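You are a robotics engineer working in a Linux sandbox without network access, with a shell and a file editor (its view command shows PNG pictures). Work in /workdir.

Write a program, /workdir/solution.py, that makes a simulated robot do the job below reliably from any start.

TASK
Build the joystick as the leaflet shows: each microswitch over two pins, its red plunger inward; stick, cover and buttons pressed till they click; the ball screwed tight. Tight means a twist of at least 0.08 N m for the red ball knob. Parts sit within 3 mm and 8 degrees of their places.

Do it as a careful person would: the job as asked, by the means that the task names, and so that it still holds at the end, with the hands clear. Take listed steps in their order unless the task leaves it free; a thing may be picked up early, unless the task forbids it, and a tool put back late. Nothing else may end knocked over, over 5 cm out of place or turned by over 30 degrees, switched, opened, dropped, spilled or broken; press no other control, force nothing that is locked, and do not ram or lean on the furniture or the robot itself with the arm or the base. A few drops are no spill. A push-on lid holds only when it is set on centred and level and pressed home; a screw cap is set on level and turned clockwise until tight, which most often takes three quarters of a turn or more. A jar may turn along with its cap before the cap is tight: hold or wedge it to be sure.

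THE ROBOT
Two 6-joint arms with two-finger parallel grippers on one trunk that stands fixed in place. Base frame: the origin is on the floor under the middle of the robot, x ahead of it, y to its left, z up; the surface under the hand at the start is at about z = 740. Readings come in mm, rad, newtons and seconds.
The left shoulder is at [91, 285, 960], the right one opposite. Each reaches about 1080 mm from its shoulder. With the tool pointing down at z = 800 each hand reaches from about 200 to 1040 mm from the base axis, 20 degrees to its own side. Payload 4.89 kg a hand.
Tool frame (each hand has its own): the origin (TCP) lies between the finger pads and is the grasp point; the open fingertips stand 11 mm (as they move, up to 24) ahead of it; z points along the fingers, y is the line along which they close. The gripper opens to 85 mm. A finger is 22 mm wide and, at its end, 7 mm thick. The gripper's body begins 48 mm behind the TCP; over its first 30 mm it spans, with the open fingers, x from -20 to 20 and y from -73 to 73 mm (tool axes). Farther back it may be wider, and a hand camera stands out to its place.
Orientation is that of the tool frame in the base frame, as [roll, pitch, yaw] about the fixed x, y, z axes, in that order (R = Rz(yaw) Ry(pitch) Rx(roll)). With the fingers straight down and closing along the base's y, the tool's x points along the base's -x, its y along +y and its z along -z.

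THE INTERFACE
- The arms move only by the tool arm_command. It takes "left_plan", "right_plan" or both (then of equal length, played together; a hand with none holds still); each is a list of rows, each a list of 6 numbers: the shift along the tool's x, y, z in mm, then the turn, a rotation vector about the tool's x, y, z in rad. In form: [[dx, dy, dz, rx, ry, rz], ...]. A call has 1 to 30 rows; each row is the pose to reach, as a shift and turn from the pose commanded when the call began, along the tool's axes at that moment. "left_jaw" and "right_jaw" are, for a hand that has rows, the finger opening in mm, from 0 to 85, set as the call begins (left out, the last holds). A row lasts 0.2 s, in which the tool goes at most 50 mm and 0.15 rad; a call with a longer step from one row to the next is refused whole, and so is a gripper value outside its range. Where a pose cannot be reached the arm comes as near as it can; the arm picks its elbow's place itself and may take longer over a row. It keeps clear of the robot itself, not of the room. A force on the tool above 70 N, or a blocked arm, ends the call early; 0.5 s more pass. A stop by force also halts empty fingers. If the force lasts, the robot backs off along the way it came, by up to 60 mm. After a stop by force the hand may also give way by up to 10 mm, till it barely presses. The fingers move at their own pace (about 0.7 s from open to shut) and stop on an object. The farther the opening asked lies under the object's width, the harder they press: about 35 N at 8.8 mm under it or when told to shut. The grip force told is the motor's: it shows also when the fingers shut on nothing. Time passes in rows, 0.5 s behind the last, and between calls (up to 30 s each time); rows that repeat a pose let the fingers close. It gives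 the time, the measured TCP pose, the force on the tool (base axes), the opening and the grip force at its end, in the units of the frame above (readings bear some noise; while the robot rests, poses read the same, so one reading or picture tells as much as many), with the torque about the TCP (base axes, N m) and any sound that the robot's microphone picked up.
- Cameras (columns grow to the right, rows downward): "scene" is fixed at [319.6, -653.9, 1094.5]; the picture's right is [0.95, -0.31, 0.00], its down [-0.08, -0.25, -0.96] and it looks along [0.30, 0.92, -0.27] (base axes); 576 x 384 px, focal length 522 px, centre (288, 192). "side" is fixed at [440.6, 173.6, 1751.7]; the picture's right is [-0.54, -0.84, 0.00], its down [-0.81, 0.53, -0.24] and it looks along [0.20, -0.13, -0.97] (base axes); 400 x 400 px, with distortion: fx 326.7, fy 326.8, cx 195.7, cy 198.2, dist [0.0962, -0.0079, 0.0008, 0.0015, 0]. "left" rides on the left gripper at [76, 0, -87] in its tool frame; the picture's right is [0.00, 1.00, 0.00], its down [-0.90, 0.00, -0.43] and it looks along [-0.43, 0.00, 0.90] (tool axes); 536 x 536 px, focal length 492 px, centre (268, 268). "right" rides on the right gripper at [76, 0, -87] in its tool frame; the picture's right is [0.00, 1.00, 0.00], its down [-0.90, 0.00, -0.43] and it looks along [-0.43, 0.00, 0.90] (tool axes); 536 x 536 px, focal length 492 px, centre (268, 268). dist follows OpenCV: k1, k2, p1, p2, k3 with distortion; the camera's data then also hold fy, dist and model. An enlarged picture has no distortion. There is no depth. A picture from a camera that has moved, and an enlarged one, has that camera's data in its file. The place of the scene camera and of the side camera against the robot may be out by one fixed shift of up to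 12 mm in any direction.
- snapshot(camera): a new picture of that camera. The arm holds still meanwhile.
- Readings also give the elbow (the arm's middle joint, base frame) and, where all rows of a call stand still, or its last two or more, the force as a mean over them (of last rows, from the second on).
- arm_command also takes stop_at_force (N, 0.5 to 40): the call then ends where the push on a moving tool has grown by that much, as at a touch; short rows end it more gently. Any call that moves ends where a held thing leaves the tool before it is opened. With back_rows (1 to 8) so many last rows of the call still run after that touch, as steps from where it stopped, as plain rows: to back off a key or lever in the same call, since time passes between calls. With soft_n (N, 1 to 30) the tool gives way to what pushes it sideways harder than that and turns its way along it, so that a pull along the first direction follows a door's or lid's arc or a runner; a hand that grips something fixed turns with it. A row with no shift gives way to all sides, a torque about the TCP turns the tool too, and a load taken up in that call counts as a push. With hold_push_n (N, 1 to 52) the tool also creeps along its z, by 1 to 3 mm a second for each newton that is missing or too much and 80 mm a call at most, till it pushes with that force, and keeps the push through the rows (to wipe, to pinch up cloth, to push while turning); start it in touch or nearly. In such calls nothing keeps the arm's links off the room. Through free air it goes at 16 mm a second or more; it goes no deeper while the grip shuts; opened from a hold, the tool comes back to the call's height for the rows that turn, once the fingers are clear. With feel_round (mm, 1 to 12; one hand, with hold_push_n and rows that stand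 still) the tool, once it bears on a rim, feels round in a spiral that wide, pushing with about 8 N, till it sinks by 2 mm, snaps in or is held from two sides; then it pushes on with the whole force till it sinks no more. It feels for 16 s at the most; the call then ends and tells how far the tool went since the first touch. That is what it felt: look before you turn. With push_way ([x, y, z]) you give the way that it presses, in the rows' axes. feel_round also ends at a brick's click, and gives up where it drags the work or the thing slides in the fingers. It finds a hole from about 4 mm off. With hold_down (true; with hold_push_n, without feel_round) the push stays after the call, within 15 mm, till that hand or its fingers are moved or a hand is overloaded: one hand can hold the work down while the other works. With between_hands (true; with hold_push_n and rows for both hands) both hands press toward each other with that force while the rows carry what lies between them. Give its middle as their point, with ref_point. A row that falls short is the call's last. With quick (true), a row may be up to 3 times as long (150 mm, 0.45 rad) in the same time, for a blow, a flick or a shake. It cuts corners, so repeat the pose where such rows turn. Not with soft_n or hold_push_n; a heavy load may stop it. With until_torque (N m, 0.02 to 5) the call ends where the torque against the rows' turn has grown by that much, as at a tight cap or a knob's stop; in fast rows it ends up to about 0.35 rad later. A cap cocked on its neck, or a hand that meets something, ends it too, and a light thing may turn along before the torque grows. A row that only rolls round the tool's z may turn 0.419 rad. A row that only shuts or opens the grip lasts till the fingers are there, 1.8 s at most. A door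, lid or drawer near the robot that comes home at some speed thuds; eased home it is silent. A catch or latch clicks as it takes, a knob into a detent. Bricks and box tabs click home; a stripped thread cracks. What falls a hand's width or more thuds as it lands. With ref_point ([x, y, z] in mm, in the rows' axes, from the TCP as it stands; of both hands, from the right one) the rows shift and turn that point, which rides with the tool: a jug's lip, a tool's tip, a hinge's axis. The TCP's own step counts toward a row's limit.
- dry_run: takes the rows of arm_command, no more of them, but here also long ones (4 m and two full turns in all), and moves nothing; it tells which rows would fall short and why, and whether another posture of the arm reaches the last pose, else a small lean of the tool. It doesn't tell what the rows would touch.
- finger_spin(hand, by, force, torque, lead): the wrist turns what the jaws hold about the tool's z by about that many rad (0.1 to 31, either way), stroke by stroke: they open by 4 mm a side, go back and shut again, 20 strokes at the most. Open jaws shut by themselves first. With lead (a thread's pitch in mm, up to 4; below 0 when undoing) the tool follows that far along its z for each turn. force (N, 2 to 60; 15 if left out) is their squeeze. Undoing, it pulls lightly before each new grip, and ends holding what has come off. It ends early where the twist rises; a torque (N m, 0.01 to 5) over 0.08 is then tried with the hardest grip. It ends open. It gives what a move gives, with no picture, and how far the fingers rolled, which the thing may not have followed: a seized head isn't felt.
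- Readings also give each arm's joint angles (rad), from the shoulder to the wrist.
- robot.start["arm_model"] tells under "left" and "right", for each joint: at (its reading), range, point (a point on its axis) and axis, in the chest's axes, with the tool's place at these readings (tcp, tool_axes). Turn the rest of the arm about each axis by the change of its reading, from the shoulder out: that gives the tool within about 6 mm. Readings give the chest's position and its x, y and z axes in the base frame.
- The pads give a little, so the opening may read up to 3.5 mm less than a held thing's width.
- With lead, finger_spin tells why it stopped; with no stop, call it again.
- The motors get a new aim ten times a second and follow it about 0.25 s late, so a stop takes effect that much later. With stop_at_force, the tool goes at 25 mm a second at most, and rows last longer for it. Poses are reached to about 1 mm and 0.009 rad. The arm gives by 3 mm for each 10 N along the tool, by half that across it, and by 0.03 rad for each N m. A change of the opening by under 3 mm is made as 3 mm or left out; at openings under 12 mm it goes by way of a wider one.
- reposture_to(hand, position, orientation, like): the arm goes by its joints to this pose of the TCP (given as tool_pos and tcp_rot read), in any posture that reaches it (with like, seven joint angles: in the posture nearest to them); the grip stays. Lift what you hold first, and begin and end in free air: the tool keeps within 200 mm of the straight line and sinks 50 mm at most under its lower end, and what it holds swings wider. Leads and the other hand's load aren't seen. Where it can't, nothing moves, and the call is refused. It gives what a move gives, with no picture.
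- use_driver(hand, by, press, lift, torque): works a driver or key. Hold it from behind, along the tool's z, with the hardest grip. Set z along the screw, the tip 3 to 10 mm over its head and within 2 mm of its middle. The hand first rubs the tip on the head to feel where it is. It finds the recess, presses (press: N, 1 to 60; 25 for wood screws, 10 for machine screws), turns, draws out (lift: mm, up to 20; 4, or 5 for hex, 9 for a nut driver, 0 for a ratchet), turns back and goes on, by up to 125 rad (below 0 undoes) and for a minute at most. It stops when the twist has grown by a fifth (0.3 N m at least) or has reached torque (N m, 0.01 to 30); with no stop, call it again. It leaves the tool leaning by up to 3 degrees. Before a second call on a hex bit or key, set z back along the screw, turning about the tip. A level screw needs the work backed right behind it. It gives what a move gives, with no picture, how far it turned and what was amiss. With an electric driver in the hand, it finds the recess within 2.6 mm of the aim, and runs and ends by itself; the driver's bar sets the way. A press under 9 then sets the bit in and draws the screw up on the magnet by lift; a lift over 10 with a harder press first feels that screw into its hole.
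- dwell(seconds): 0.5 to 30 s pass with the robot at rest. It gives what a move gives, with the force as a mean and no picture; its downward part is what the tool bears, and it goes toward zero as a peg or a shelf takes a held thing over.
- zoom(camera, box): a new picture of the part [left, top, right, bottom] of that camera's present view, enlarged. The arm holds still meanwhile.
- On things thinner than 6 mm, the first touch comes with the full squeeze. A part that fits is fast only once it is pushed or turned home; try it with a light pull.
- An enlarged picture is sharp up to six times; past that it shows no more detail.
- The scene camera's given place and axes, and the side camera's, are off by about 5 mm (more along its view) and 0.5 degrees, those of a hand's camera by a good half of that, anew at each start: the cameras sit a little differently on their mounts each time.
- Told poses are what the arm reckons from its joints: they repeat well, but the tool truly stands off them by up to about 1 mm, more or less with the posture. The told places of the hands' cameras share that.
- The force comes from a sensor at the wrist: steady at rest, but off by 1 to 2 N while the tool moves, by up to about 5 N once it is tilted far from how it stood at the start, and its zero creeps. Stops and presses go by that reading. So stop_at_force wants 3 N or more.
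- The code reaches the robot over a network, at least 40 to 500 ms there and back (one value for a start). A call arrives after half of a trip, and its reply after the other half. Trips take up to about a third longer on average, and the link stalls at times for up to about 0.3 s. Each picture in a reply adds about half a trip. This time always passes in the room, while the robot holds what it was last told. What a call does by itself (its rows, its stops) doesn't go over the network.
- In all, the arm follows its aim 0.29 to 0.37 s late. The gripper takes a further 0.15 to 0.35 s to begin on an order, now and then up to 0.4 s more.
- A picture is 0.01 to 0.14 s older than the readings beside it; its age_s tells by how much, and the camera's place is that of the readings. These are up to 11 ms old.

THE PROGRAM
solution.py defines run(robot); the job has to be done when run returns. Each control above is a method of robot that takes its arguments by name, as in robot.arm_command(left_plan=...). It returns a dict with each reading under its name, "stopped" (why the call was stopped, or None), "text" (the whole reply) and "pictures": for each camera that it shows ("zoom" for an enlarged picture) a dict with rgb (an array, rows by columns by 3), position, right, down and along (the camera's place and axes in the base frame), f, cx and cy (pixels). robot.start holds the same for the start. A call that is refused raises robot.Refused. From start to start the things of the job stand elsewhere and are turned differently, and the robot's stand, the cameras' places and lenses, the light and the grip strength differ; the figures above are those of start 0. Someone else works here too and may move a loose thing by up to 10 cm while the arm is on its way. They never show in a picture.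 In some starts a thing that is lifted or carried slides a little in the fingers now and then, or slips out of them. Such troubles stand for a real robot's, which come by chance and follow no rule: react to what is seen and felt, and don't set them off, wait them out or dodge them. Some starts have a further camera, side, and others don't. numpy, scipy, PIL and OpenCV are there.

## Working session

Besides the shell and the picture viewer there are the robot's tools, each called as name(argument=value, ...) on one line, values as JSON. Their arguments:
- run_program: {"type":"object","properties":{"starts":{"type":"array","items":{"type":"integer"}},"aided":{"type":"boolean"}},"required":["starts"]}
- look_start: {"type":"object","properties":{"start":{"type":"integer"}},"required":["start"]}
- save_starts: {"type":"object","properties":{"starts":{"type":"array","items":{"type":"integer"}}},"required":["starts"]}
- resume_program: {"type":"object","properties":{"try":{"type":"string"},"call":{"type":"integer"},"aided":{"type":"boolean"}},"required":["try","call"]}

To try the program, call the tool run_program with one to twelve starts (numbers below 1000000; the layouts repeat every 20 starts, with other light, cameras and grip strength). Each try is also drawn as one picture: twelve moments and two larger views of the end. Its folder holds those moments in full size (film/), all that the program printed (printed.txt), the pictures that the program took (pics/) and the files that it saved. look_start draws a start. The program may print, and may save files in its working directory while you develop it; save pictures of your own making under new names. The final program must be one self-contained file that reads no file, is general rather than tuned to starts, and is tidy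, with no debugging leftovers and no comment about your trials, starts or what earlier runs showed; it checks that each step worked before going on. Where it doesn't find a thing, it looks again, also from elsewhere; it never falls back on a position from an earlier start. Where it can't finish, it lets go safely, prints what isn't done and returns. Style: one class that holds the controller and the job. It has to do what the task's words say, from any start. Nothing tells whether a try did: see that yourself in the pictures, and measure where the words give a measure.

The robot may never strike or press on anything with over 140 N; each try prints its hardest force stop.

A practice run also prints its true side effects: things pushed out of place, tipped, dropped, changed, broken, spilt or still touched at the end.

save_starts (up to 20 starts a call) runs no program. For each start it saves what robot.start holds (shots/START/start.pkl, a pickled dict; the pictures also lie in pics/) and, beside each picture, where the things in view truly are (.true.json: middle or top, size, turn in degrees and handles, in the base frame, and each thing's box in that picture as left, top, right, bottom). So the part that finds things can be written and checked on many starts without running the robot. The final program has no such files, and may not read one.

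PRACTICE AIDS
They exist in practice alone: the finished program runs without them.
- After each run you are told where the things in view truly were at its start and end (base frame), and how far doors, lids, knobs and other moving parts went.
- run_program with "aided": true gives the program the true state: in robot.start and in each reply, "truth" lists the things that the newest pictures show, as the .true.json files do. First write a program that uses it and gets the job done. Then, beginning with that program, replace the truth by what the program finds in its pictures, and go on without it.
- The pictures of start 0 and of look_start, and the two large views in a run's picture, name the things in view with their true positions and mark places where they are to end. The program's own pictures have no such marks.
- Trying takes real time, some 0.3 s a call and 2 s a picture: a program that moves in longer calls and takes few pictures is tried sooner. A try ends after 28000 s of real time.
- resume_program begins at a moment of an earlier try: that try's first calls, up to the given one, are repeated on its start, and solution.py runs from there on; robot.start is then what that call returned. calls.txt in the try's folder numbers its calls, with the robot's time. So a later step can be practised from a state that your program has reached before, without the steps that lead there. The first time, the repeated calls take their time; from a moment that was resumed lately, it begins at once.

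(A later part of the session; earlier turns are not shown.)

View /tmp/m.png

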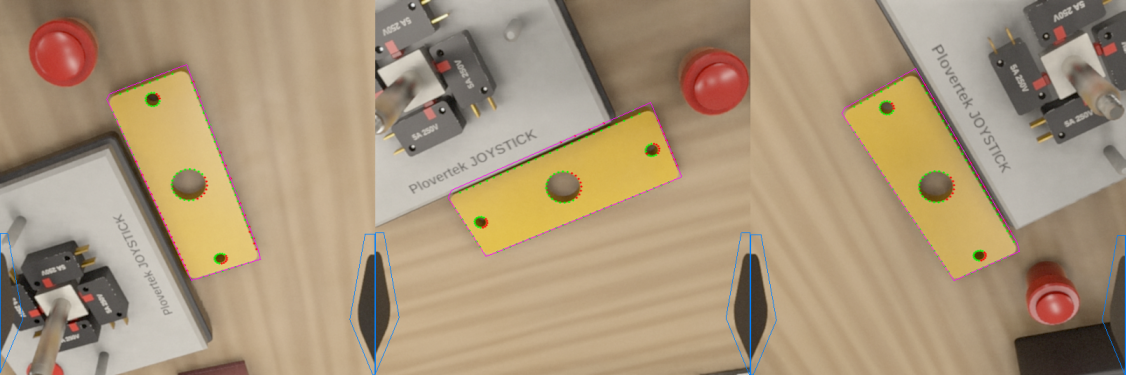

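```bash
cd /workdir; grep -A6 "PLAN drag plate (array(\[584" runs/025_start64/log.txt | cut -c1-260; for f in runs/0*/log.txt; do awk -v f=$f '/^PLAN switch.*, 35, /{p=1;next} p&&/jaw.: 25.0/{print f, $0; p=0}' $f; done | cut -c1-200; echo; grep -h -A7 "^PLAN drag" runs/02*/log.txt | grep "hold_push" | cut -c1-200
```

```text
PLAN drag plate (array([584.,  90., 785.]), array([30.,  2.,  0.])) 0s
287 t671 l arm 13 {'left_jaw': 0.0} pos [584.0, 90.4, 869.9] y-15 tilt0 err [0.1, 0.5, -0.1] F [-0.2, -0.3, 0.0] Tz 0.0 gap 0.0  
288 t673 l arm 6  pos [583.2, 90.5, 799.6] y-15 tilt0 err [-0.7, 0.6, -0.5] F [-0.6, -0.5, 0.1] Tz 0.0 gap 0.0  
289 t674 l arm 2  pos [583.8, 89.7, 799.5] y-15 tilt0 err [-0.6, 0.2, -0.6] F [-0.3, -0.4, -0.3] Tz 0.01 gap 0.0  
290 t678 l arm 15 {'stop_at_force': 3.0} pos [583.8, 90.3, 777.3] y-15 tilt0 err [-0.6, 0.8, -0.4] F [-0.3, -0.2, -0.3] Tz 0.01 gap 0.0  
291 t681 l arm 10  pos [584.0, 89.9, 869.5] y-15 tilt0 err [-0.4, 0.4, -0.5] F [-0.5, 0.1, -1.7] Tz -0.01 gap 0.0  
292 t685 l arm 14 {'left_jaw': 85.0} pos [594.5, 128.7, 889.8] y-106 tilt0 err [-0.2, 0.3, -0.2] F [-0.1, -0.2, -0.9] Tz -0.01 gap 84.7  
runs/016_start18/log.txt 126 t235 r arm 1 {'right_jaw': 25.0} pos [441.3, -34.3, 766.0] y100 tilt0 err [0.3, 0.7, -0.1] F [-0.7, 0.6, -0.2] Tz 0.02 gap 34.9  
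runs/016_start18/log.txt 161 t312 r arm 1 {'right_jaw': 25.0} pos [470.3, -153.2, 766.7] y14 tilt4 err [0.4, 0.5, -0.2] F [0.5, 0.3, -0.6] Tz 0.03 gap 35.1  
runs/016_start21/log.txt 209 t568 l arm 1 {'left_jaw': 25.0} pos [775.3, 73.6, 777.1] y-4 tilt45 err [0.0, -0.4, -0.4] F [-1.4, -1.0, 1.0] Tz -0.04 gap 25.5  
runs/016_start23/log.txt 94 t232 l arm 1 {'left_jaw': 25.0} pos [570.1, 83.6, 798.2] y-24 tilt4 err [0.7, -0.3, 0.3] F [0.5, 0.7, 0.4] Tz -0.02 gap 34.9  
runs/016_start30/log.txt 220 t510 l arm 1 {'left_jaw': 25.0} pos [531.8, 0.1, 765.4] y14 tilt0 err [-1.2, -0.8, -0.7] F [0.1, 0.9, 0.6] Tz 0.02 gap 34.8  
runs/018_start37/log.txt 84 t171 r arm 1 {'right_jaw': 25.0} pos [585.0, -281.3, 765.6] y-84 tilt5 err [-0.3, -0.7, -0.4] F [0.1, 0.1, -0.1] Tz 0.01 gap 34.9  
runs/018_start38/log.txt 98 t193 r arm 1 {'right_jaw': 25.0} pos [543.1, -25.3, 767.6] y92 tilt5 err [0.3, 0.5, 0.6] F [-0.4, -0.2, 0.5] Tz 0.01 gap 34.7  
runs/020_start7/log.txt 161 t351 l arm 1 {'left_jaw': 25.0} pos [501.7, 127.1, 766.3] y-38 tilt2 err [0.4, 0.2, 0.4] F [-0.4, 0.1, 1.1] Tz 0.01 gap 34.6  
runs/025_start63/log.txt 76 t207 l arm 1 {'left_jaw': 25.0} pos [554.4, 45.7, 789.7] y-88 tilt6 err [1.5, 0.0, 0.2] F [3.5, -0.5, 1.1] Tz -0.01 gap 35.2  
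runs/025_start64/log.txt 181 t424 l arm 1 {'left_jaw': 25.0} pos [456.4, 174.2, 769.6] y-13 tilt5 err [0.1, -0.9, 1.9] F [-2.4, -1.1, 5.3] Tz 0.0 gap 28.5  

284 t575 l arm 11 {'hold_push_n': 4.0} pos [568.4, 136.9, 775.4] y-15 tilt0 err [-0.9, 0.1, -0.3] F [-0.4, -1.5, 4.8] Tz 0.0 gap 0.0  
103 t227 r arm 7 {'hold_push_n': 4.0} pos [562.7, -277.5, 774.5] y0 tilt0 err [1.0, -0.4, -0.2] F [0.7, -0.2, 2.4] Tz 0.0 gap 0.0  
115 t259 r arm 7 {'hold_push_n': 4.0} pos [543.1, -278.1, 774.8] y-0 tilt0 err [0.5, 0.6, 0.1] F [1.5, -0.4, 4.0] Tz 0.0 gap 0.0  
216 t467 r arm 7 {'hold_push_n': 4.0} pos [739.7, -106.4, 772.6] y15 tilt0 err [-1.1, 0.4, -0.3] F [-1.4, 1.6, 5.0] Tz 0.0 gap 0.0  
265 t593 l arm 30 {'hold_push_n': 4.0} pos [724.7, -25.3, 776.8] y-15 tilt0 err [-1.0, -0.3, -0.1] F [-0.9, 2.7, 4.1] Tz 0.01 gap 0.0  
266 t596 l arm 11 {'hold_push_n': 4.0} pos [732.9, -57.2, 777.1] y-15 tilt0 err [-0.9, -1.0, 0.2] F [-1.3, 2.6, 3.8] Tz -0.01 gap 0.0  
116 t266 r arm 21 {'hold_push_n': 4.0} pos [631.4, -146.4, 774.3] y-15 tilt0 err [-0.3, 0.2, 0.0] F [-0.7, 0.4, 4.3] Tz 0.01 gap 0.0  
195 t436 r arm 7 {'hold_push_n': 4.0} pos [514.2, -277.2, 774.2] y15 tilt0 err [0.5, -0.1, 0.0] F [-0.3, 1.6, 5.3] Tz 0.0 gap 0.0  
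219 t537 r arm 11 {'hold_push_n': 4.0} pos [728.7, -40.6, 773.5] y15 tilt0 err [0.8, -0.1, 0.0] F [1.0, 0.9, 3.9] Tz -0.02 gap 0.0  ['hardest press of base, trunk or arm so far: 83 N', 'stops so far: 
196 t406 r arm 10 {'hold_push_n': 4.0} pos [682.0, -151.9, 771.1] y15 tilt0 err [-1.1, 0.5, 0.0] F [-2.2, -0.1, 4.0] Tz -0.03 gap 0.0  
242 t670 r arm 7 {'hold_push_n': 4.0} pos [754.6, -18.0, 771.7] y16 tilt0 err [-0.0, 0.5, 0.3] F [0.2, 1.4, 3.8] Tz 0.01 gap 0.0  
319 t635 l arm 9 {'hold_push_n': 4.0} pos [512.8, -17.1, 772.5] y-29 tilt0 err [2.9, -1.0, 0.1] F [0.6, 1.7, 3.9] Tz 0.03 gap 0.0  
155 t294 l arm 30 {'hold_push_n': 4.0} pos [628.9, -5.0, 763.8] y-15 tilt0 err [-0.3, 0.7, -33.9] F [-1.6, 2.2, 4.3] Tz 0.03 gap 0.0  
82 t164 r arm 7 {'hold_push_n': 4.0} pos [586.8, -254.3, 774.8] y0 tilt0 err [0.1, -0.0, 0.3] F [-0.6, -1.2, 2.9] Tz -0.01 gap 0.0  
87 t153 r arm 7 {'hold_push_n': 4.0} pos [515.0, -278.1, 774.3] y0 tilt0 err [0.9, 0.0, 0.0] F [-1.8, 1.4, 4.8] Tz 0.03 gap 0.0  
237 t483 r arm 12 {'hold_push_n': 4.0} pos [648.4, -159.0, 771.9] y15 tilt0 err [-0.8, -0.8, -7.8] F [-2.8, 0.8, 7.3] Tz 0.04 gap 0.0  
170 t415 l arm 7 {'hold_push_n': 4.0} pos [458.2, 100.3, 774.0] y-15 tilt0 err [0.5, -0.4, -0.1] F [1.4, -0.2, 4.1] Tz 0.0 gap 0.0  
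112 t242 r arm 29 {'hold_push_n': 4.0} pos [532.2, -125.9, 774.8] y105 tilt0 err [-0.1, 0.0, 0.0] F [0.6, 1.0, 3.4] Tz -0.02 gap 0.0  
303 t711 l arm 7 {'hold_push_n': 4.0} pos [533.5, 176.2, 793.8] y-15 tilt0 err [-0.2, 0.3, 0.0] F [1.3, -1.4, 3.2] Tz 0.0 gap 0.0  
314 t741 l arm 7 {'hold_push_n': 4.0} pos [513.1, 177.6, 793.8] y-15 tilt0 err [0.1, 0.1, 0.2] F [1.2, 0.0, 1.1] Tz 0.0 gap 0.0  
```

```bash
cd /workdir && wc -l src/*.py && cat src/d_job.py | sed -n 1,400p
```

```text
   78 src/a_head.py
  273 src/b_shapes.py
  473 src/c_vision.py
  194 src/d_job.py
  756 src/e_class.py
 1774 total


# ---------------------------------------------------------------- the job's figures

def part(width, tip, seats, lead_in, x=0.0, y=0.0, turns=ROUND, clicks=False):
    """How a kind of part is held and built in.

    The fingers close over width round the point (x, y), their tips at the height tip, turned
    by one of turns. seats are its places on the base. It may first touch lead_in above its seat.
    """
    grips = [frame(x, y, tip + fingertip(width), turn) @ FINGERS_DOWN for turn in turns]
    return SimpleNamespace(width=width, tip=tip, grips=grips, seats=seats, lead_in=lead_in,
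                           clicks=clicks)


def clasps(width, z, turns=ROUND / 2, x=0.0, y=0.0, roll=0.0):
    """Lines along which the fingers may close on a part: the width, and a frame whose y it is."""
    return [(width, frame(x, y, z, turn, roll=roll)) for turn in turns]


def rest(tilt, rank, slack, turns=ROUND):
    """A way for a part to lie, tilted by so many degrees; the lower its rank, the better.

    The part settles that way if it is let go up to slack degrees off it.
    """
    ups = np.array([frame(yaw=turn, pitch=np.radians(tilt))[:3, 2] for turn in turns])
    return ups, rank, np.radians(slack)


KIT = {
    "switch": part(18.4, 1.8, [frame(yaw=yaw) @ frame(-6, -21, DECK) for yaw in QUARTERS], 8,
                   x=6.0, y=1.2, turns=HALVES),
    "stick": part(10.0, 40.0, [frame(z=13.5)], 7.5, clicks=True),
    "plate": part(40.0, 2.0, [frame(z=31.3)], 11.7, turns=HALVES),
    "cover": part(44.0, 38.5, [frame(z=11.5)], 10, turns=QUARTERS, clicks=True),
    "button": part(27.6, 20.0, [frame(*at, 29.5) for at in FIRE], 18, clicks=True),
    "washer": part(18.0, 3.5, [frame(z=59.5)], 20),
    "ball": part(34.0, 8.5, [frame(z=79)], 10.5),
}
CLASPS = {
    "switch": (clasps(16, 5.2, [0], -8) + clasps(16, 3.2, [0], -8) + clasps(18.4, 5.2, [0], 6, 1.2)
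               + clasps(35, 5.2, [np.pi / 2], -3.5) + clasps(10.3, 5.2, [0], -7, roll=np.pi / 2)
               + clasps(10.3, 5.2, [0], 7, roll=np.pi / 2)),
    "stick": clasps(10, 34) + clasps(10, 50) + clasps(20, 14, QUARTERS[:2]),
    "plate": clasps(40, 4, [0], -32) + clasps(40, 4, [0]) + clasps(40, 4, [0], 32),
    "cover": clasps(44, 42),
    "button": clasps(22.8, 7) + clasps(27.6, 21.5) + clasps(29, 14.5, [0], roll=np.pi / 2),
    "washer": clasps(18, 7) + clasps(38, 1),
    "ball": clasps(34, 18.5) + clasps(34, 18.5, ROUND, roll=0.6),
}
RESTS = {
    "switch": [rest(0, 0, 35), rest(90, 1, 18, [np.pi / 2]), rest(90, 1, 10, [np.pi]),
               rest(180, 2, 35)],
    "stick": [rest(0, 0, 4), rest(97, 1, 30)],
    "plate": [rest(0, 0, 25)],
    "cover": [rest(0, 0, 20)],
    "button": [rest(0, 0, 20), rest(81, 1, 25), rest(180, 2, 15)],
    "washer": [rest(0, 0, 78), rest(180, 2, 25)],
    "ball": [rest(0, 0, 15), rest(65, 1, 15), rest(90, 1.3, 20), rest(140, 2, 40)],
}
# Where the tool aims beside the measured place of a seat, try by try.
TRIES = [(0, 0), (0, 0), (1, 0), (-1, 0), (0, 1), (0, -1)]
HOPELESS = 200
BYSTANDERS = Counter(["base", "holder", "pack"])
# Where the left camera surveys the table (x, y, distance); the right one mirrors it.
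SURVEY = [(620, 200, 520), (470, 130, 400), (740, 130, 400), (480, 330, 400), (740, 330, 400)]
DECK_PLACES = [(*at, DECK + 10) for at in circle(40, count=4)]
TRAVEL = TABLE + 130
TIGHT = 0.2
PARKED = (450, 480, 1000)
WRIST = (0, 0, -260)


def hand_for(place):
    return "left" if place[1] > 0 else "right"


def mid_yaw(hand, pose):
    """The tool's heading at this place when the wrist is in the middle of its range."""
    wrist = carry(pose, WRIST)
    ahead, inward = wrist[0] - 60, 420 - SIDE[hand] * wrist[1]
    offset = np.arcsin(min(1.0, 133.5 / np.hypot(ahead, inward)))
    return -SIDE[hand] * (np.arctan2(inward, ahead) - offset)


def wrist_turn(hand, pose):
    return wrap(heading(pose) - mid_yaw(hand, pose))


def wrist_cost(hand, pose):
    turn = abs(wrist_turn(hand, pose))
    return turn ** 2 + 100 * (turn > 2.9)


def reach_cost(hand, pose):
    """How awkward a pose is for a hand: by its wrist, its reach and where its camera stands."""
    x, y, _ = carry(pose, WRIST)
    stretch = np.hypot(x - 60, y - 420 * SIDE[hand])
    return (wrist_cost(hand, pose) + 0.3 * heading(pose) ** 2 + max(0, stretch - 780) / 10
            + max(0, 305 - stretch) / 2 + max(0, -SIDE[hand] * y) / 20)


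def leg(start, goal, turn, step):
    """Poses on the straight way to goal, on which the tool turns so far about the vertical."""
    shift = goal[:3, 3] - start[:3, 3]
    tilt = to_steps(inverse(start) @ frame(yaw=-turn) @ goal) * [0, 0, 0, 1, 1, 1]
    count = int(max(np.linalg.norm(shift) / step, (abs(turn) + np.linalg.norm(tilt)) / 0.14)) + 1
    poses = []
    for share in np.arange(1, count + 1) / count:
        pose = frame(yaw=turn * share) @ start @ from_steps(tilt * share)
        pose[:3, 3] = start[:3, 3] + shift * share
        poses.append(pose)
    return poses


def path(hand, start, goal, step):
    """Poses on the way to goal, turning the way round that the wrist allows."""
    turn = (wrist_turn(hand, goal) + mid_yaw(hand, goal)
            - wrist_turn(hand, start) - mid_yaw(hand, start))
    if abs(turn) < 0.3 or min(lean(start), lean(goal)) > np.pi - 0.4:
        return leg(start, goal, turn, step)
    # The tool swings round with its fingers down, as it might else meet its own arm.
    first, last = (frame(*pose[:3, 3], heading(pose)) @ FINGERS_DOWN for pose in (start, goal))
    return leg(start, first, 0, step) + leg(first, last, turn, step) + leg(last, goal, 0, step)


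def at_height(pose, z):
    return raised(pose, z - pose[2, 3])


def like_seats(kind, seat):
    """The turns of a seat that are all the same for this kind of part."""
    period = SHAPES[kind].period or np.pi / 12
    return [seat @ frame(yaw=yaw) for yaw in np.arange(0, 2 * np.pi - 1e-6, period)]


def stands(thing):
    """Whether a loose part stands upright on the table."""
    middle = SHAPES[thing.kind].middle
    return (lean(thing.pose) < (0.8 if thing.kind == "ball" else 0.1)
            and abs((thing.pose @ middle - middle)[2, 3] - TABLE) < 3)


def grip_rooms(kind, pose, points):
    """For each grip on an upright part, how far the open hand keeps from a cloud of points."""
    return [clearance(hand_boxes(KIT[kind].width + 12), pose @ grip, points)
            for grip in KIT[kind].grips]


def depth_in_hand(kind, hold, gap):
    """How far the hand has to draw back until its fingers are clear of a part."""
    return fingertip(gap) - carry(hold, SHAPES[kind].skin)[:, 2].min()


def plan_release(kind, holds, gap):
    """How best to set down a part, for each of its poses in the hand.

    Returns the costs, the tool's pitches and the TCP's heights over the table.
    """
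    pitches = np.radians(np.arange(-30, 73, 2))
    ups = np.c_[np.sin(pitches), 0 * pitches, -np.cos(pitches)]
    part_low = (carry(holds, SHAPES[kind].hull) @ ups.T).min(1)
    hand_low = (box_corners(*hand_boxes(gap)) @ ups.T).min(0) - 2
    drop = np.maximum(0, part_low - hand_low)
    costs = []
    for directions, rank, slack in RESTS[kind]:
        fall = np.arccos((ups @ holds[:, :3, :3] @ directions.T).max(2).clip(-1, 1)) / slack
        costs.append(30 * rank + 4 * fall ** 2 + HOPELESS * ((fall > 1) | (drop > 20 * slack)))
    cost = np.min(costs, axis=0) + 0.5 * drop + pitches ** 2
    best = np.arange(len(holds)), cost.argmin(1)
    return cost[best], pitches[best[1]], -np.minimum(part_low, hand_low)[best]


def rank_grips(thing, others):
    """Grips on a part that lies anyhow, as (cost, width, grip); the best for righting it first."""
    ways = np.array([frame(pitch=pitch) @ frame(aside, 0, depth, flip) for flip in HALVES
                     for pitch in np.radians(np.arange(0, 360, 5))
                     for aside in (-7, 0, 7) for depth in (2.5, 5, 9)])
    shallow = np.tile([0.2 * abs(aside) + 0.3 * (9 - depth)
                       for aside in (-7, 0, 7) for depth in (2.5, 5, 9)], len(ways) // 9)
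    ranked = []
    for width, clasp in CLASPS[thing.kind]:
        grips = clasp @ ways @ frame(z=-fingertip(width))
        tools = thing.pose @ grips
        tilt = np.arccos(np.clip(-tools[:, 2, 2], -1, 1))
        fit = np.flatnonzero((tilt < 0.8) & (np.abs(tools[:, 2, 1]) < 0.7))
        shut, opened = (box_corners(*hand_boxes(width + more)) + [0, 0, 1.5] for more in (1, 6))
        fit = fit[overlap(carry(tools[fit], np.r_[shut, opened]), others) == 0]
        fit = fit[overlap(carry(tools[fit], opened), [(SHAPES[thing.kind], thing.pose)]) == 0]
        if len(fit):
            cost = plan_release(thing.kind, inverse(grips[fit]), width)[0] + shallow[fit]
            cost += 3 * tilt[fit] ** 2 + 10 * tools[fit, 2, 1] ** 2 + 0.2 * apart(clasp, np.eye(4))
            ranked += [(c, width, grip) for c, grip in zip(cost, grips[fit]) if c < HOPELESS]
    return sorted(ranked, key=lambda option: option[0])
```

```bash
cd /workdir && sed -n 1,400p src/e_class.py
```

```text
class JoystickBuilder:
    """Drives both arms and builds the joystick. A step that goes wrong raises RuntimeError."""

    def __init__(self, robot):
        self.robot = robot
        self.reading = dict(robot.start)
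        self.aim = {hand: self.tool(hand) for hand in SIDE}
        self.mount, self.wood = {}, {}
        for hand in SIDE:
            picture = robot.start["pictures"][hand]
            camera = np.eye(4)
            camera[:3] = np.array([picture[k] for k in ("right", "down", "along", "position")]).T
            self.mount[hand] = inverse(self.tool(hand)) @ from_steps(to_steps(camera))
        self.hand = "right"
        self.base = None
        self.loose = []
        self.built = []
        self.held = None
        self.ground = None
        self.far_end = None
        self.upset_at = None
        self.searched = []
        self.dragged = []
        self.fastened = False

    # ------------------------------------------------------------ moving

    def call(self, control, **arguments):
        reply = getattr(self.robot, control)(**arguments)
        self.reading.update(reply)
        self.fastened |= any(f"heard: {sound}" in reply["text"] for sound in ("snap", "click"))
        return reply

    def tool(self, hand=None):
        hand = hand or self.hand
        return frame(*self.reading[hand + "_tool_pos"], *self.reading[hand + "_tcp_rot"][::-1])

    def gap(self):
        return self.reading[self.hand + "_finger_gap"]

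    def force(self, hand=None):
        return np.array(self.reading[(hand or self.hand) + "_wrist_force"])

    def follow(self, paths, jaw=None, **options):
        """Leads each hand in paths through its poses. Returns whether they got to the end."""
        count = max(len(poses) for poses in paths.values())
        for first in range(0, count, 30):
            rows, ends = range(first, min(count, first + 30)), {}
            for hand, poses in paths.items():
                poses = [poses[min(row, len(poses) - 1)] for row in rows]
                options[hand + "_plan"] = [to_steps(inverse(self.aim[hand]) @ pose).tolist()
                                           for pose in poses]
                if jaw is not None:
                    options[hand + "_jaw"] = float(np.clip(jaw, 0, 85))
                ends[hand] = poses[-1]
            stopped = self.call("arm_command", **options)["stopped"]
            errors = {hand: misfit(self.tool(hand), end) for hand, end in ends.items()}
            for hand, error in errors.items():
                off = stopped or error > 4 + 0.6 * np.linalg.norm(self.force(hand))
                self.aim[hand] = self.tool(hand) if off else ends[hand]
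            if stopped or max(errors.values()) > 8:
                return False
        return True

    def move(self, goal, step=40.0, rest=0, **options):
        poses = path(self.hand, self.aim[self.hand], goal, step)
        return self.follow({self.hand: poses + [goal] * rest}, **options)

    def set_jaw(self, opening):
        self.follow({self.hand: [self.aim[self.hand]]}, jaw=opening)

    def rise(self, z=TRAVEL, **options):
        if self.aim[self.hand][2, 3] < z - 1:
            self.move(at_height(self.aim[self.hand], z), **options)

    def travel(self, goal, **options):
        """Moves through free air: up to the goal's height first, if that is higher."""
        self.rise(min(goal[2, 3], TRAVEL))
        if not self.move(goal, rest=2, **options):
            raise self.upset("the arm was stopped on its way")

    def use(self, hand):
        """Makes this the working hand, and parks the other one."""
        self.rise()
        self.hand = other = "left" if hand == "right" else "right"
        parked = frame(*(np.array(PARKED) * [1, SIDE[other], 1])) @ FINGERS_DOWN
        if apart(self.aim[other], parked) > 20:
            self.travel(parked)
        self.hand = hand

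    def line_up(self, goal, tolerance):
        """Moves level until the readings show the tool right over goal."""
        aim = self.aim[self.hand]
        offset = to_steps(inverse(aim) @ at_height(goal, aim[2, 3]))
        if np.linalg.norm(offset[:3]) > 1.5 or np.linalg.norm(offset[3:]) > 0.004:
            self.move(at_height(goal, aim[2, 3]), 20, rest=1)
        for _ in range(3):
            error = (goal - self.tool())[:3, 3] * [1, 1, 0]
            if np.linalg.norm(error) < tolerance:
                break
            self.move(frame(*error * 0.8) @ self.aim[self.hand], rest=1)

    def lower(self, z, step=2.0, force=6.0):
        """Goes straight down to the height z, or until it touches. Returns what is left."""
        start = self.aim[self.hand]
        sag = np.clip((start - self.tool())[2, 3], -3, 3)
        if not self.move(at_height(start, z + sag), step, stop_at_force=force):
            self.aim[self.hand] = at_height(start, self.tool()[2, 3])
        return self.tool()[2, 3] - z

    # ------------------------------------------------------------ looking

    def look(self, around=None, size=0.0):
        """A view from the working hand; enlarged to size mm round a point, if one is given."""
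        hand = self.hand
        if around is None:
            picture = self.call("snapshot", camera=hand)["pictures"][hand]
            self.wood.setdefault(hand, wood_colour(picture["rgb"]))
        else:
            whole = self.robot.start["pictures"][hand]
            point = carry(inverse(self.tool() @ self.mount[hand]), around)
            half = np.clip(whole["f"] * size / 2 / point[2], 45, PICTURE / 2)
            middle = np.clip(point[:2] / point[2] * whole["f"] + PICTURE / 2, half, PICTURE - half)
            box = [int(round(v)) for v in (*(middle - half), *(middle + half))]
            picture = self.call("zoom", camera=hand, box=box)["pictures"]["zoom"]
        return make_view(picture, self.tool(), self.mount[hand], self.gap(), self.wood[hand])

    def assembly(self, base=None):
        base = self.base if base is None else base
        return [(SHAPES[kind], base @ seat) for kind, seat in [("base", np.eye(4)), *self.built]]

    def known(self, but=None):
        """All that stands on the table, each as a (model, pose)."""
        return self.assembly() + [(SHAPES[t.kind], t.pose) for t in self.loose if t is not but]

    def obstacles(self, but=None):
        return np.vstack([carry(pose, model.skin) for model, pose in self.known(but)])

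    def free_seats(self, kind):
        taken = [seat for built, seat in self.built if built == kind]
        return [seat for seat in KIT[kind].seats if all(apart(seat, used) > 5 for used in taken)]

    def missing(self, things):
        """The parts that are neither built in nor among these things."""
        wanted = Counter({kind: len(self.free_seats(kind)) for kind in KIT})
        return wanted - Counter(thing.kind for thing in things)

    def spot_base(self, view, centre, reach):
        """Sightings of the base with all that is built onto it."""
        top, seat = next((step for step in self.built if step[0] == "cover"), ("base", np.eye(4)))
        found = search_colours(view, SHAPES[top], centre, reach, TABLE + seat[2, 3])
        guesses = [pose @ inverse(seat) for _, pose in found]
        sightings = []
        for guess in guesses + [self.base] * (self.base is not None):
            motion, support = fit_edges(view, self.assembly(guess), guess, [2, 2, 0.5, 0, 0, 0.08])
            if support > 0.45:
                pose = at_height(motion @ guess, TABLE)
                sightings.append(SimpleNamespace(kind="base", pose=pose, quality=1 + support))
        return sightings

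    def unmoved(self, thing):
        """Whether a thing that looks upright is known to have stood just there."""
        return any(old.kind == thing.kind and apart(old.pose, thing.pose) < 10 and stands(old)
                   for old in self.loose)

    def survey(self, wary):
        """Finds the base and the upright things, from more places as long as some are missing.

        If wary, it leaves out parts that have moved, as they may only seem to be upright.
        Returns the views, and all sightings.
        """
        counts = self.missing([]) + BYSTANDERS
        kinds = [kind for kind in counts if kind != "base"]
        self.rise()
        sightings, views = [], []
        for x, y, distance in SURVEY:
            paths = {}
            for hand in SIDE:
                pose = frame(pitch=0.26) @ FINGERS_DOWN
                eye = carry(pose @ self.mount[hand], [0, 0, distance])
                pose = frame(*([x, SIDE[hand] * y, TABLE] - eye)) @ pose
                paths[hand] = path(hand, self.aim[hand], pose, 40) + [pose] * 2
            self.follow(paths, jaw=85)
            for self.hand in SIDE:
                views.append(self.look())
                area = (x, SIDE[self.hand] * y), 0.6 * distance
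                sightings += self.spot_base(views[-1], *area)
                sightings += spot_things(views[-1], kinds, *area)
                views[-1].slopes.clear()
            trusted = [thing for thing in sightings
                       if not wary or thing.kind in BYSTANDERS or self.unmoved(thing)]
            things = best_things(trusted, counts, 0.5)
            if not self.missing(things) and any(thing.kind == "base" for thing in things):
                break
        else:
            if self.base is not None:
                trusted.append(SimpleNamespace(kind="base", pose=self.base, quality=1.0))
            things = best_things(trusted, counts, 0.35)
        bases = [thing.pose for thing in things if thing.kind == "base"]
        if not bases:
            raise RuntimeError("the base is not to be seen")
        self.base = bases[0]
        self.loose = [thing for thing in things if thing.kind != "base"]
        if self.ground is None:
            self.ground = cv2.convexHull(np.float32([thing.pose[:2, 3] for thing in things]))
            self.far_end = max(self.base[0, 3] + 180, self.ground[..., 0].max() + 30)
        return views, sightings

    def locate_base(self, view, spread=2.0, others=()):
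        """Brings the place of the base up to date from a view. Returns whether it was seen."""
        motion, support = fit_edges(view, self.assembly(), self.base,
                                    [spread, spread, 0.4, 0, 0, spread / 70], others)
        if support > 0.5:
            self.base = motion @ self.base
        return support > 0.5

    def look_round(self, place, size, offset):
        """Enlarged views of a place from three sides."""
        over = frame(min(place[0], self.far_end - 20), place[1], TABLE + 150)
        self.rise()
        for turn in (-1.5, 0.0, 1.5):
            yaw = mid_yaw(self.hand, over) + turn
            self.move(over @ frame(yaw=yaw) @ FINGERS_DOWN @ frame(offset), rest=2, jaw=85)
            yield self.look(place, size)

    def calibrate(self, hand):
        """Finds how the camera sits on the hand, from views of the base at three headings."""
        self.use(hand)
        tools, seen = [], []
        for view in self.look_round(carry(self.base, [0, 0, DECK]), 200, -15):
            motion, _ = fit_edges(view, self.assembly(), self.base, [4, 4, 4, 0, 0, 0.02])
            pose = motion @ self.base
            motion, support = fit_edges(view, [(SHAPES["base"], pose)], pose,
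                                        [1, 1, 2, 0.01, 0.01, 0.01])
            if support < 0.6:
                raise RuntimeError("the base is not where it was")
            tools.append(view.tool)
            seen.append(inverse(view.camera) @ motion @ pose)

        def solution(steps):
            base = self.base @ frame(steps[6], steps[7], 0, steps[8])
            return self.mount[hand] @ from_steps(steps[:6]), at_height(base, TABLE)

        def errors(steps):
            mount, base = solution(steps)
            offsets = [to_steps(inverse(base) @ tool @ mount @ pose)
                       for tool, pose in zip(tools, seen)]
            return np.r_[(np.array(offsets) / [.25, .25, .35, .003, .003, .0015]).ravel(),
                         steps[:6] / [3, 3, 7, .005, .005, .005]]

        fit = least_squares(errors, np.zeros(9))
        if np.abs(fit.fun).max() > 4:
            raise RuntimeError("the views of the base do not agree")
        self.mount[hand], self.base = solution(fit.x)

    def examine(self, kind, place):
        """Whether a part of this kind lies near a place, in whatever way; if so, notes how."""
        model = SHAPES[kind]
        seats = [self.base @ seat for seat in self.free_seats(kind)]
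        self.use(hand_for(place))
        for _ in range(2):
            views = list(self.look_round(place, max(2 * model.radius, model.height) + 70, 40))
            pose, support = identify(views, kind, place, self.known(), seats)
            if support < 0.3 or apart(pose @ model.middle, frame(*place)) < 30:
                break
            place = (pose @ model.middle)[:3, 3]
        if support < 0.52:
            return False
        thing = SimpleNamespace(kind=kind, pose=pose)
        if stands(thing):
            thing.pose = frame(*(pose @ model.middle)[:2, 3], TABLE, heading(pose))
        elif self.fastened or not (KIT[kind].clicks or kind == "ball"):
            for seat in (same for free in self.free_seats(kind) for same in like_seats(kind, free)):
                error = to_steps(inverse(self.base @ seat) @ pose)
                if np.linalg.norm(error[:3]) < 3 and np.linalg.norm(error[3:]) < 0.15:
                    self.built.append((kind, seat))
                    return True
        self.loose.append(thing)
        return True

    def doubt(self, kind, place):
        """What speaks against a stray part of this kind at this place."""
        spot = SimpleNamespace(pose=frame(*place))
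        way = 0 if self.upset_at is None else np.linalg.norm((place - self.upset_at)[:2])
        return (min(0.4, way / 700) + 0.1 * (place[0] > self.far_end)
                + 0.2 * any(covers(thing, spot) for thing in self.loose)
                + 0.3 * sum(k == kind and apart(spot.pose, old) < 28 for k, old in self.searched))

    def find_strays(self, views, sightings):
        """Examines the places where a survey showed a missing part, or just its colour."""
        x, y = np.meshgrid(np.arange(280, self.far_end + 90, 2.0), np.arange(-600, 600, 2.0))
        places = np.stack([x, y, np.full_like(x, TABLE)], -1)
        on_base = (np.abs(carry(inverse(self.base), places)[..., :2]) < [70, 60]).all(-1)
        places[on_base, 2] += DECK if self.free_seats("cover") else 47.5
        for kind in self.missing(self.loose):
            spots = [] if self.upset_at is None else [(0.25, self.upset_at)]
            # Steel hardly shows from afar on the light deck of the base.
            spots += [(0.1, place) for place in carry(self.base, DECK_PLACES) if kind == "stick"]
            spots += [(thing.quality - 0.3, (thing.pose @ SHAPES[kind].middle)[:3, 3])
                      for thing in sightings
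                      if thing.kind == kind and not any(covers(t, thing) for t in self.loose)]
            for view in views:
                spots += spot_strays(view, kind, self.known(), places)
            tried = []
            for _, place in sorted(spots, key=lambda spot: self.doubt(kind, spot[1]) - spot[0]):
                fresh = all(apart(frame(*place), old) > 28 for old in tried)
                if fresh and len(tried) < 4 and self.missing(self.loose)[kind]:
                    tried.append(frame(*place))
                    if not self.examine(kind, place):
                        self.searched.append((kind, tried[-1]))

    # ------------------------------------------------------------ picking up, putting down

    def upset(self, what):
        """The error for a mishap at the hand, after which parts may lie anyhow."""
        self.upset_at = np.r_[self.tool()[:2, 3], TABLE + 20]
        return RuntimeError(what)

    def forget(self, thing):
        self.loose = [other for other in self.loose if other is not thing]

    def choose_seat(self, hand, kind, grip):
        """The free seat that suits the wrist best for a part held this way: (cost, seat)."""
        options = []
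        for free in self.free_seats(kind):
            for seat in like_seats(kind, free):
                options.append((wrist_cost(hand, self.base @ seat @ grip), seat))
        return min(options, key=lambda option: option[0])

    def plan_pick(self, thing):
        """The hand and grip for an upright part that leave most room and need least turning."""
        rooms = grip_rooms(thing.kind, thing.pose, self.obstacles(but=thing))
        plans = []
        for grip, room in zip(KIT[thing.kind].grips, rooms):
            for hand in SIDE:
                cost = (2 * max(0, 12 - room) + HOPELESS * (room < 2.5) + 2 * (hand != self.hand)
                        + reach_cost(hand, thing.pose @ grip)
                        + self.choose_seat(hand, thing.kind, grip)[0])
                plans.append(SimpleNamespace(thing=thing, hand=hand, grip=grip, room=room,
                                             cost=cost))
        return min(plans, key=lambda plan: plan.cost)

    def surroundings(self, thing):
        """Points on all that is near a part, and where the leaflet may lean beyond the kit."""
        points = self.obstacles(but=thing)
        points = points[np.linalg.norm(points - thing.pose[:3, 3], axis=1) < 220]
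        across, up = patch(400, 260, 20, thing.pose[1, 3], 130).T
        foot = max(self.far_end, carry(thing.pose, SHAPES[thing.kind].skin)[:, 0].max() + 10)
        return np.r_[points, np.c_[foot + 0.35 * up, across, TABLE + up]]

    def plan_lift(self, thing):
        """The hand and grip with which a part that lies anyhow is best moved, if there are any."""
        points, skin = self.surroundings(thing), SHAPES[thing.kind].skin
        best, least = None, HOPELESS
        for cost, width, grip in rank_grips(thing, self.known(but=thing)):
            if cost > least:
                break
            if clearance(hand_boxes(width + 1), grip, skin) < -0.3:
                continue
            tool = thing.pose @ grip
            for spare in (12, 6):
                room = clearance(hand_boxes(width + spare), tool, points)
                for hand in SIDE:
                    total = (cost + 2 * max(0, 4 - room) + HOPELESS * (room < 0.7) - spare / 4
                             + 0.4 * reach_cost(hand, tool) + 3 + 2 * (hand != self.hand))
                    if total < least:
                        least = total
                        best = SimpleNamespace(hand=hand, grip=grip, width=width, spare=spare)
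        return best

    def plan_drag(self, thing):
        """The hand, its pose on top of a low part and a way to drag that free, if there are any."""
        model, points = SHAPES[thing.kind], self.surroundings(thing)
        skin, middle = carry(thing.pose, model.skin), (thing.pose @ model.middle)[:3, 3]
        if thing.kind == "ball" or np.ptp(skin[:, 2]) > 40:
            return None
        hand, tree, ways = hand_for(middle), KDTree(points), []
        for yaw in heading(thing.pose) + ROUND:
            for length in np.arange(5, 130, 5):
                way = length * frame(yaw=yaw)[:3, 0]
                if overlap((skin + way)[None], self.known(but=thing))[0] > 2:
                    break
                space = min(30, tree.query(skin + way)[0].min())
                inside = cv2.pointPolygonTest(self.ground, (middle + way)[:2].tolist(), True)
                if space > 16 and length > 15:
                    ways.append((0.08 * length - space - 0.2 * min(0, inside), way))
        reach = np.linalg.norm((skin - middle)[:, :2], axis=1)
        top = skin[reach < reach.min() + 11, 2].max() + fingertip(0)
        starts = [frame(*middle[:2], top, yaw) @ FINGERS_DOWN @ frame(y=aside)
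                  for aside in (0, -4, 4) for yaw in ROUND]
        starts.sort(key=lambda start: reach_cost(hand, start) + apart(start, frame(*middle)))
        for _, way in sorted(ways, key=lambda option: option[0])[:150]:
            if stands(thing) and max(grip_rooms(thing.kind, frame(*way) @ thing.pose, points)) < 7:
                continue
            for start in starts:
                if all(clearance(hand_boxes(0), frame(*way * share) @ start, points) > 2
                       for share in np.linspace(0, 1, 9)):
                    return SimpleNamespace(hand=hand, start=start, way=way)
```

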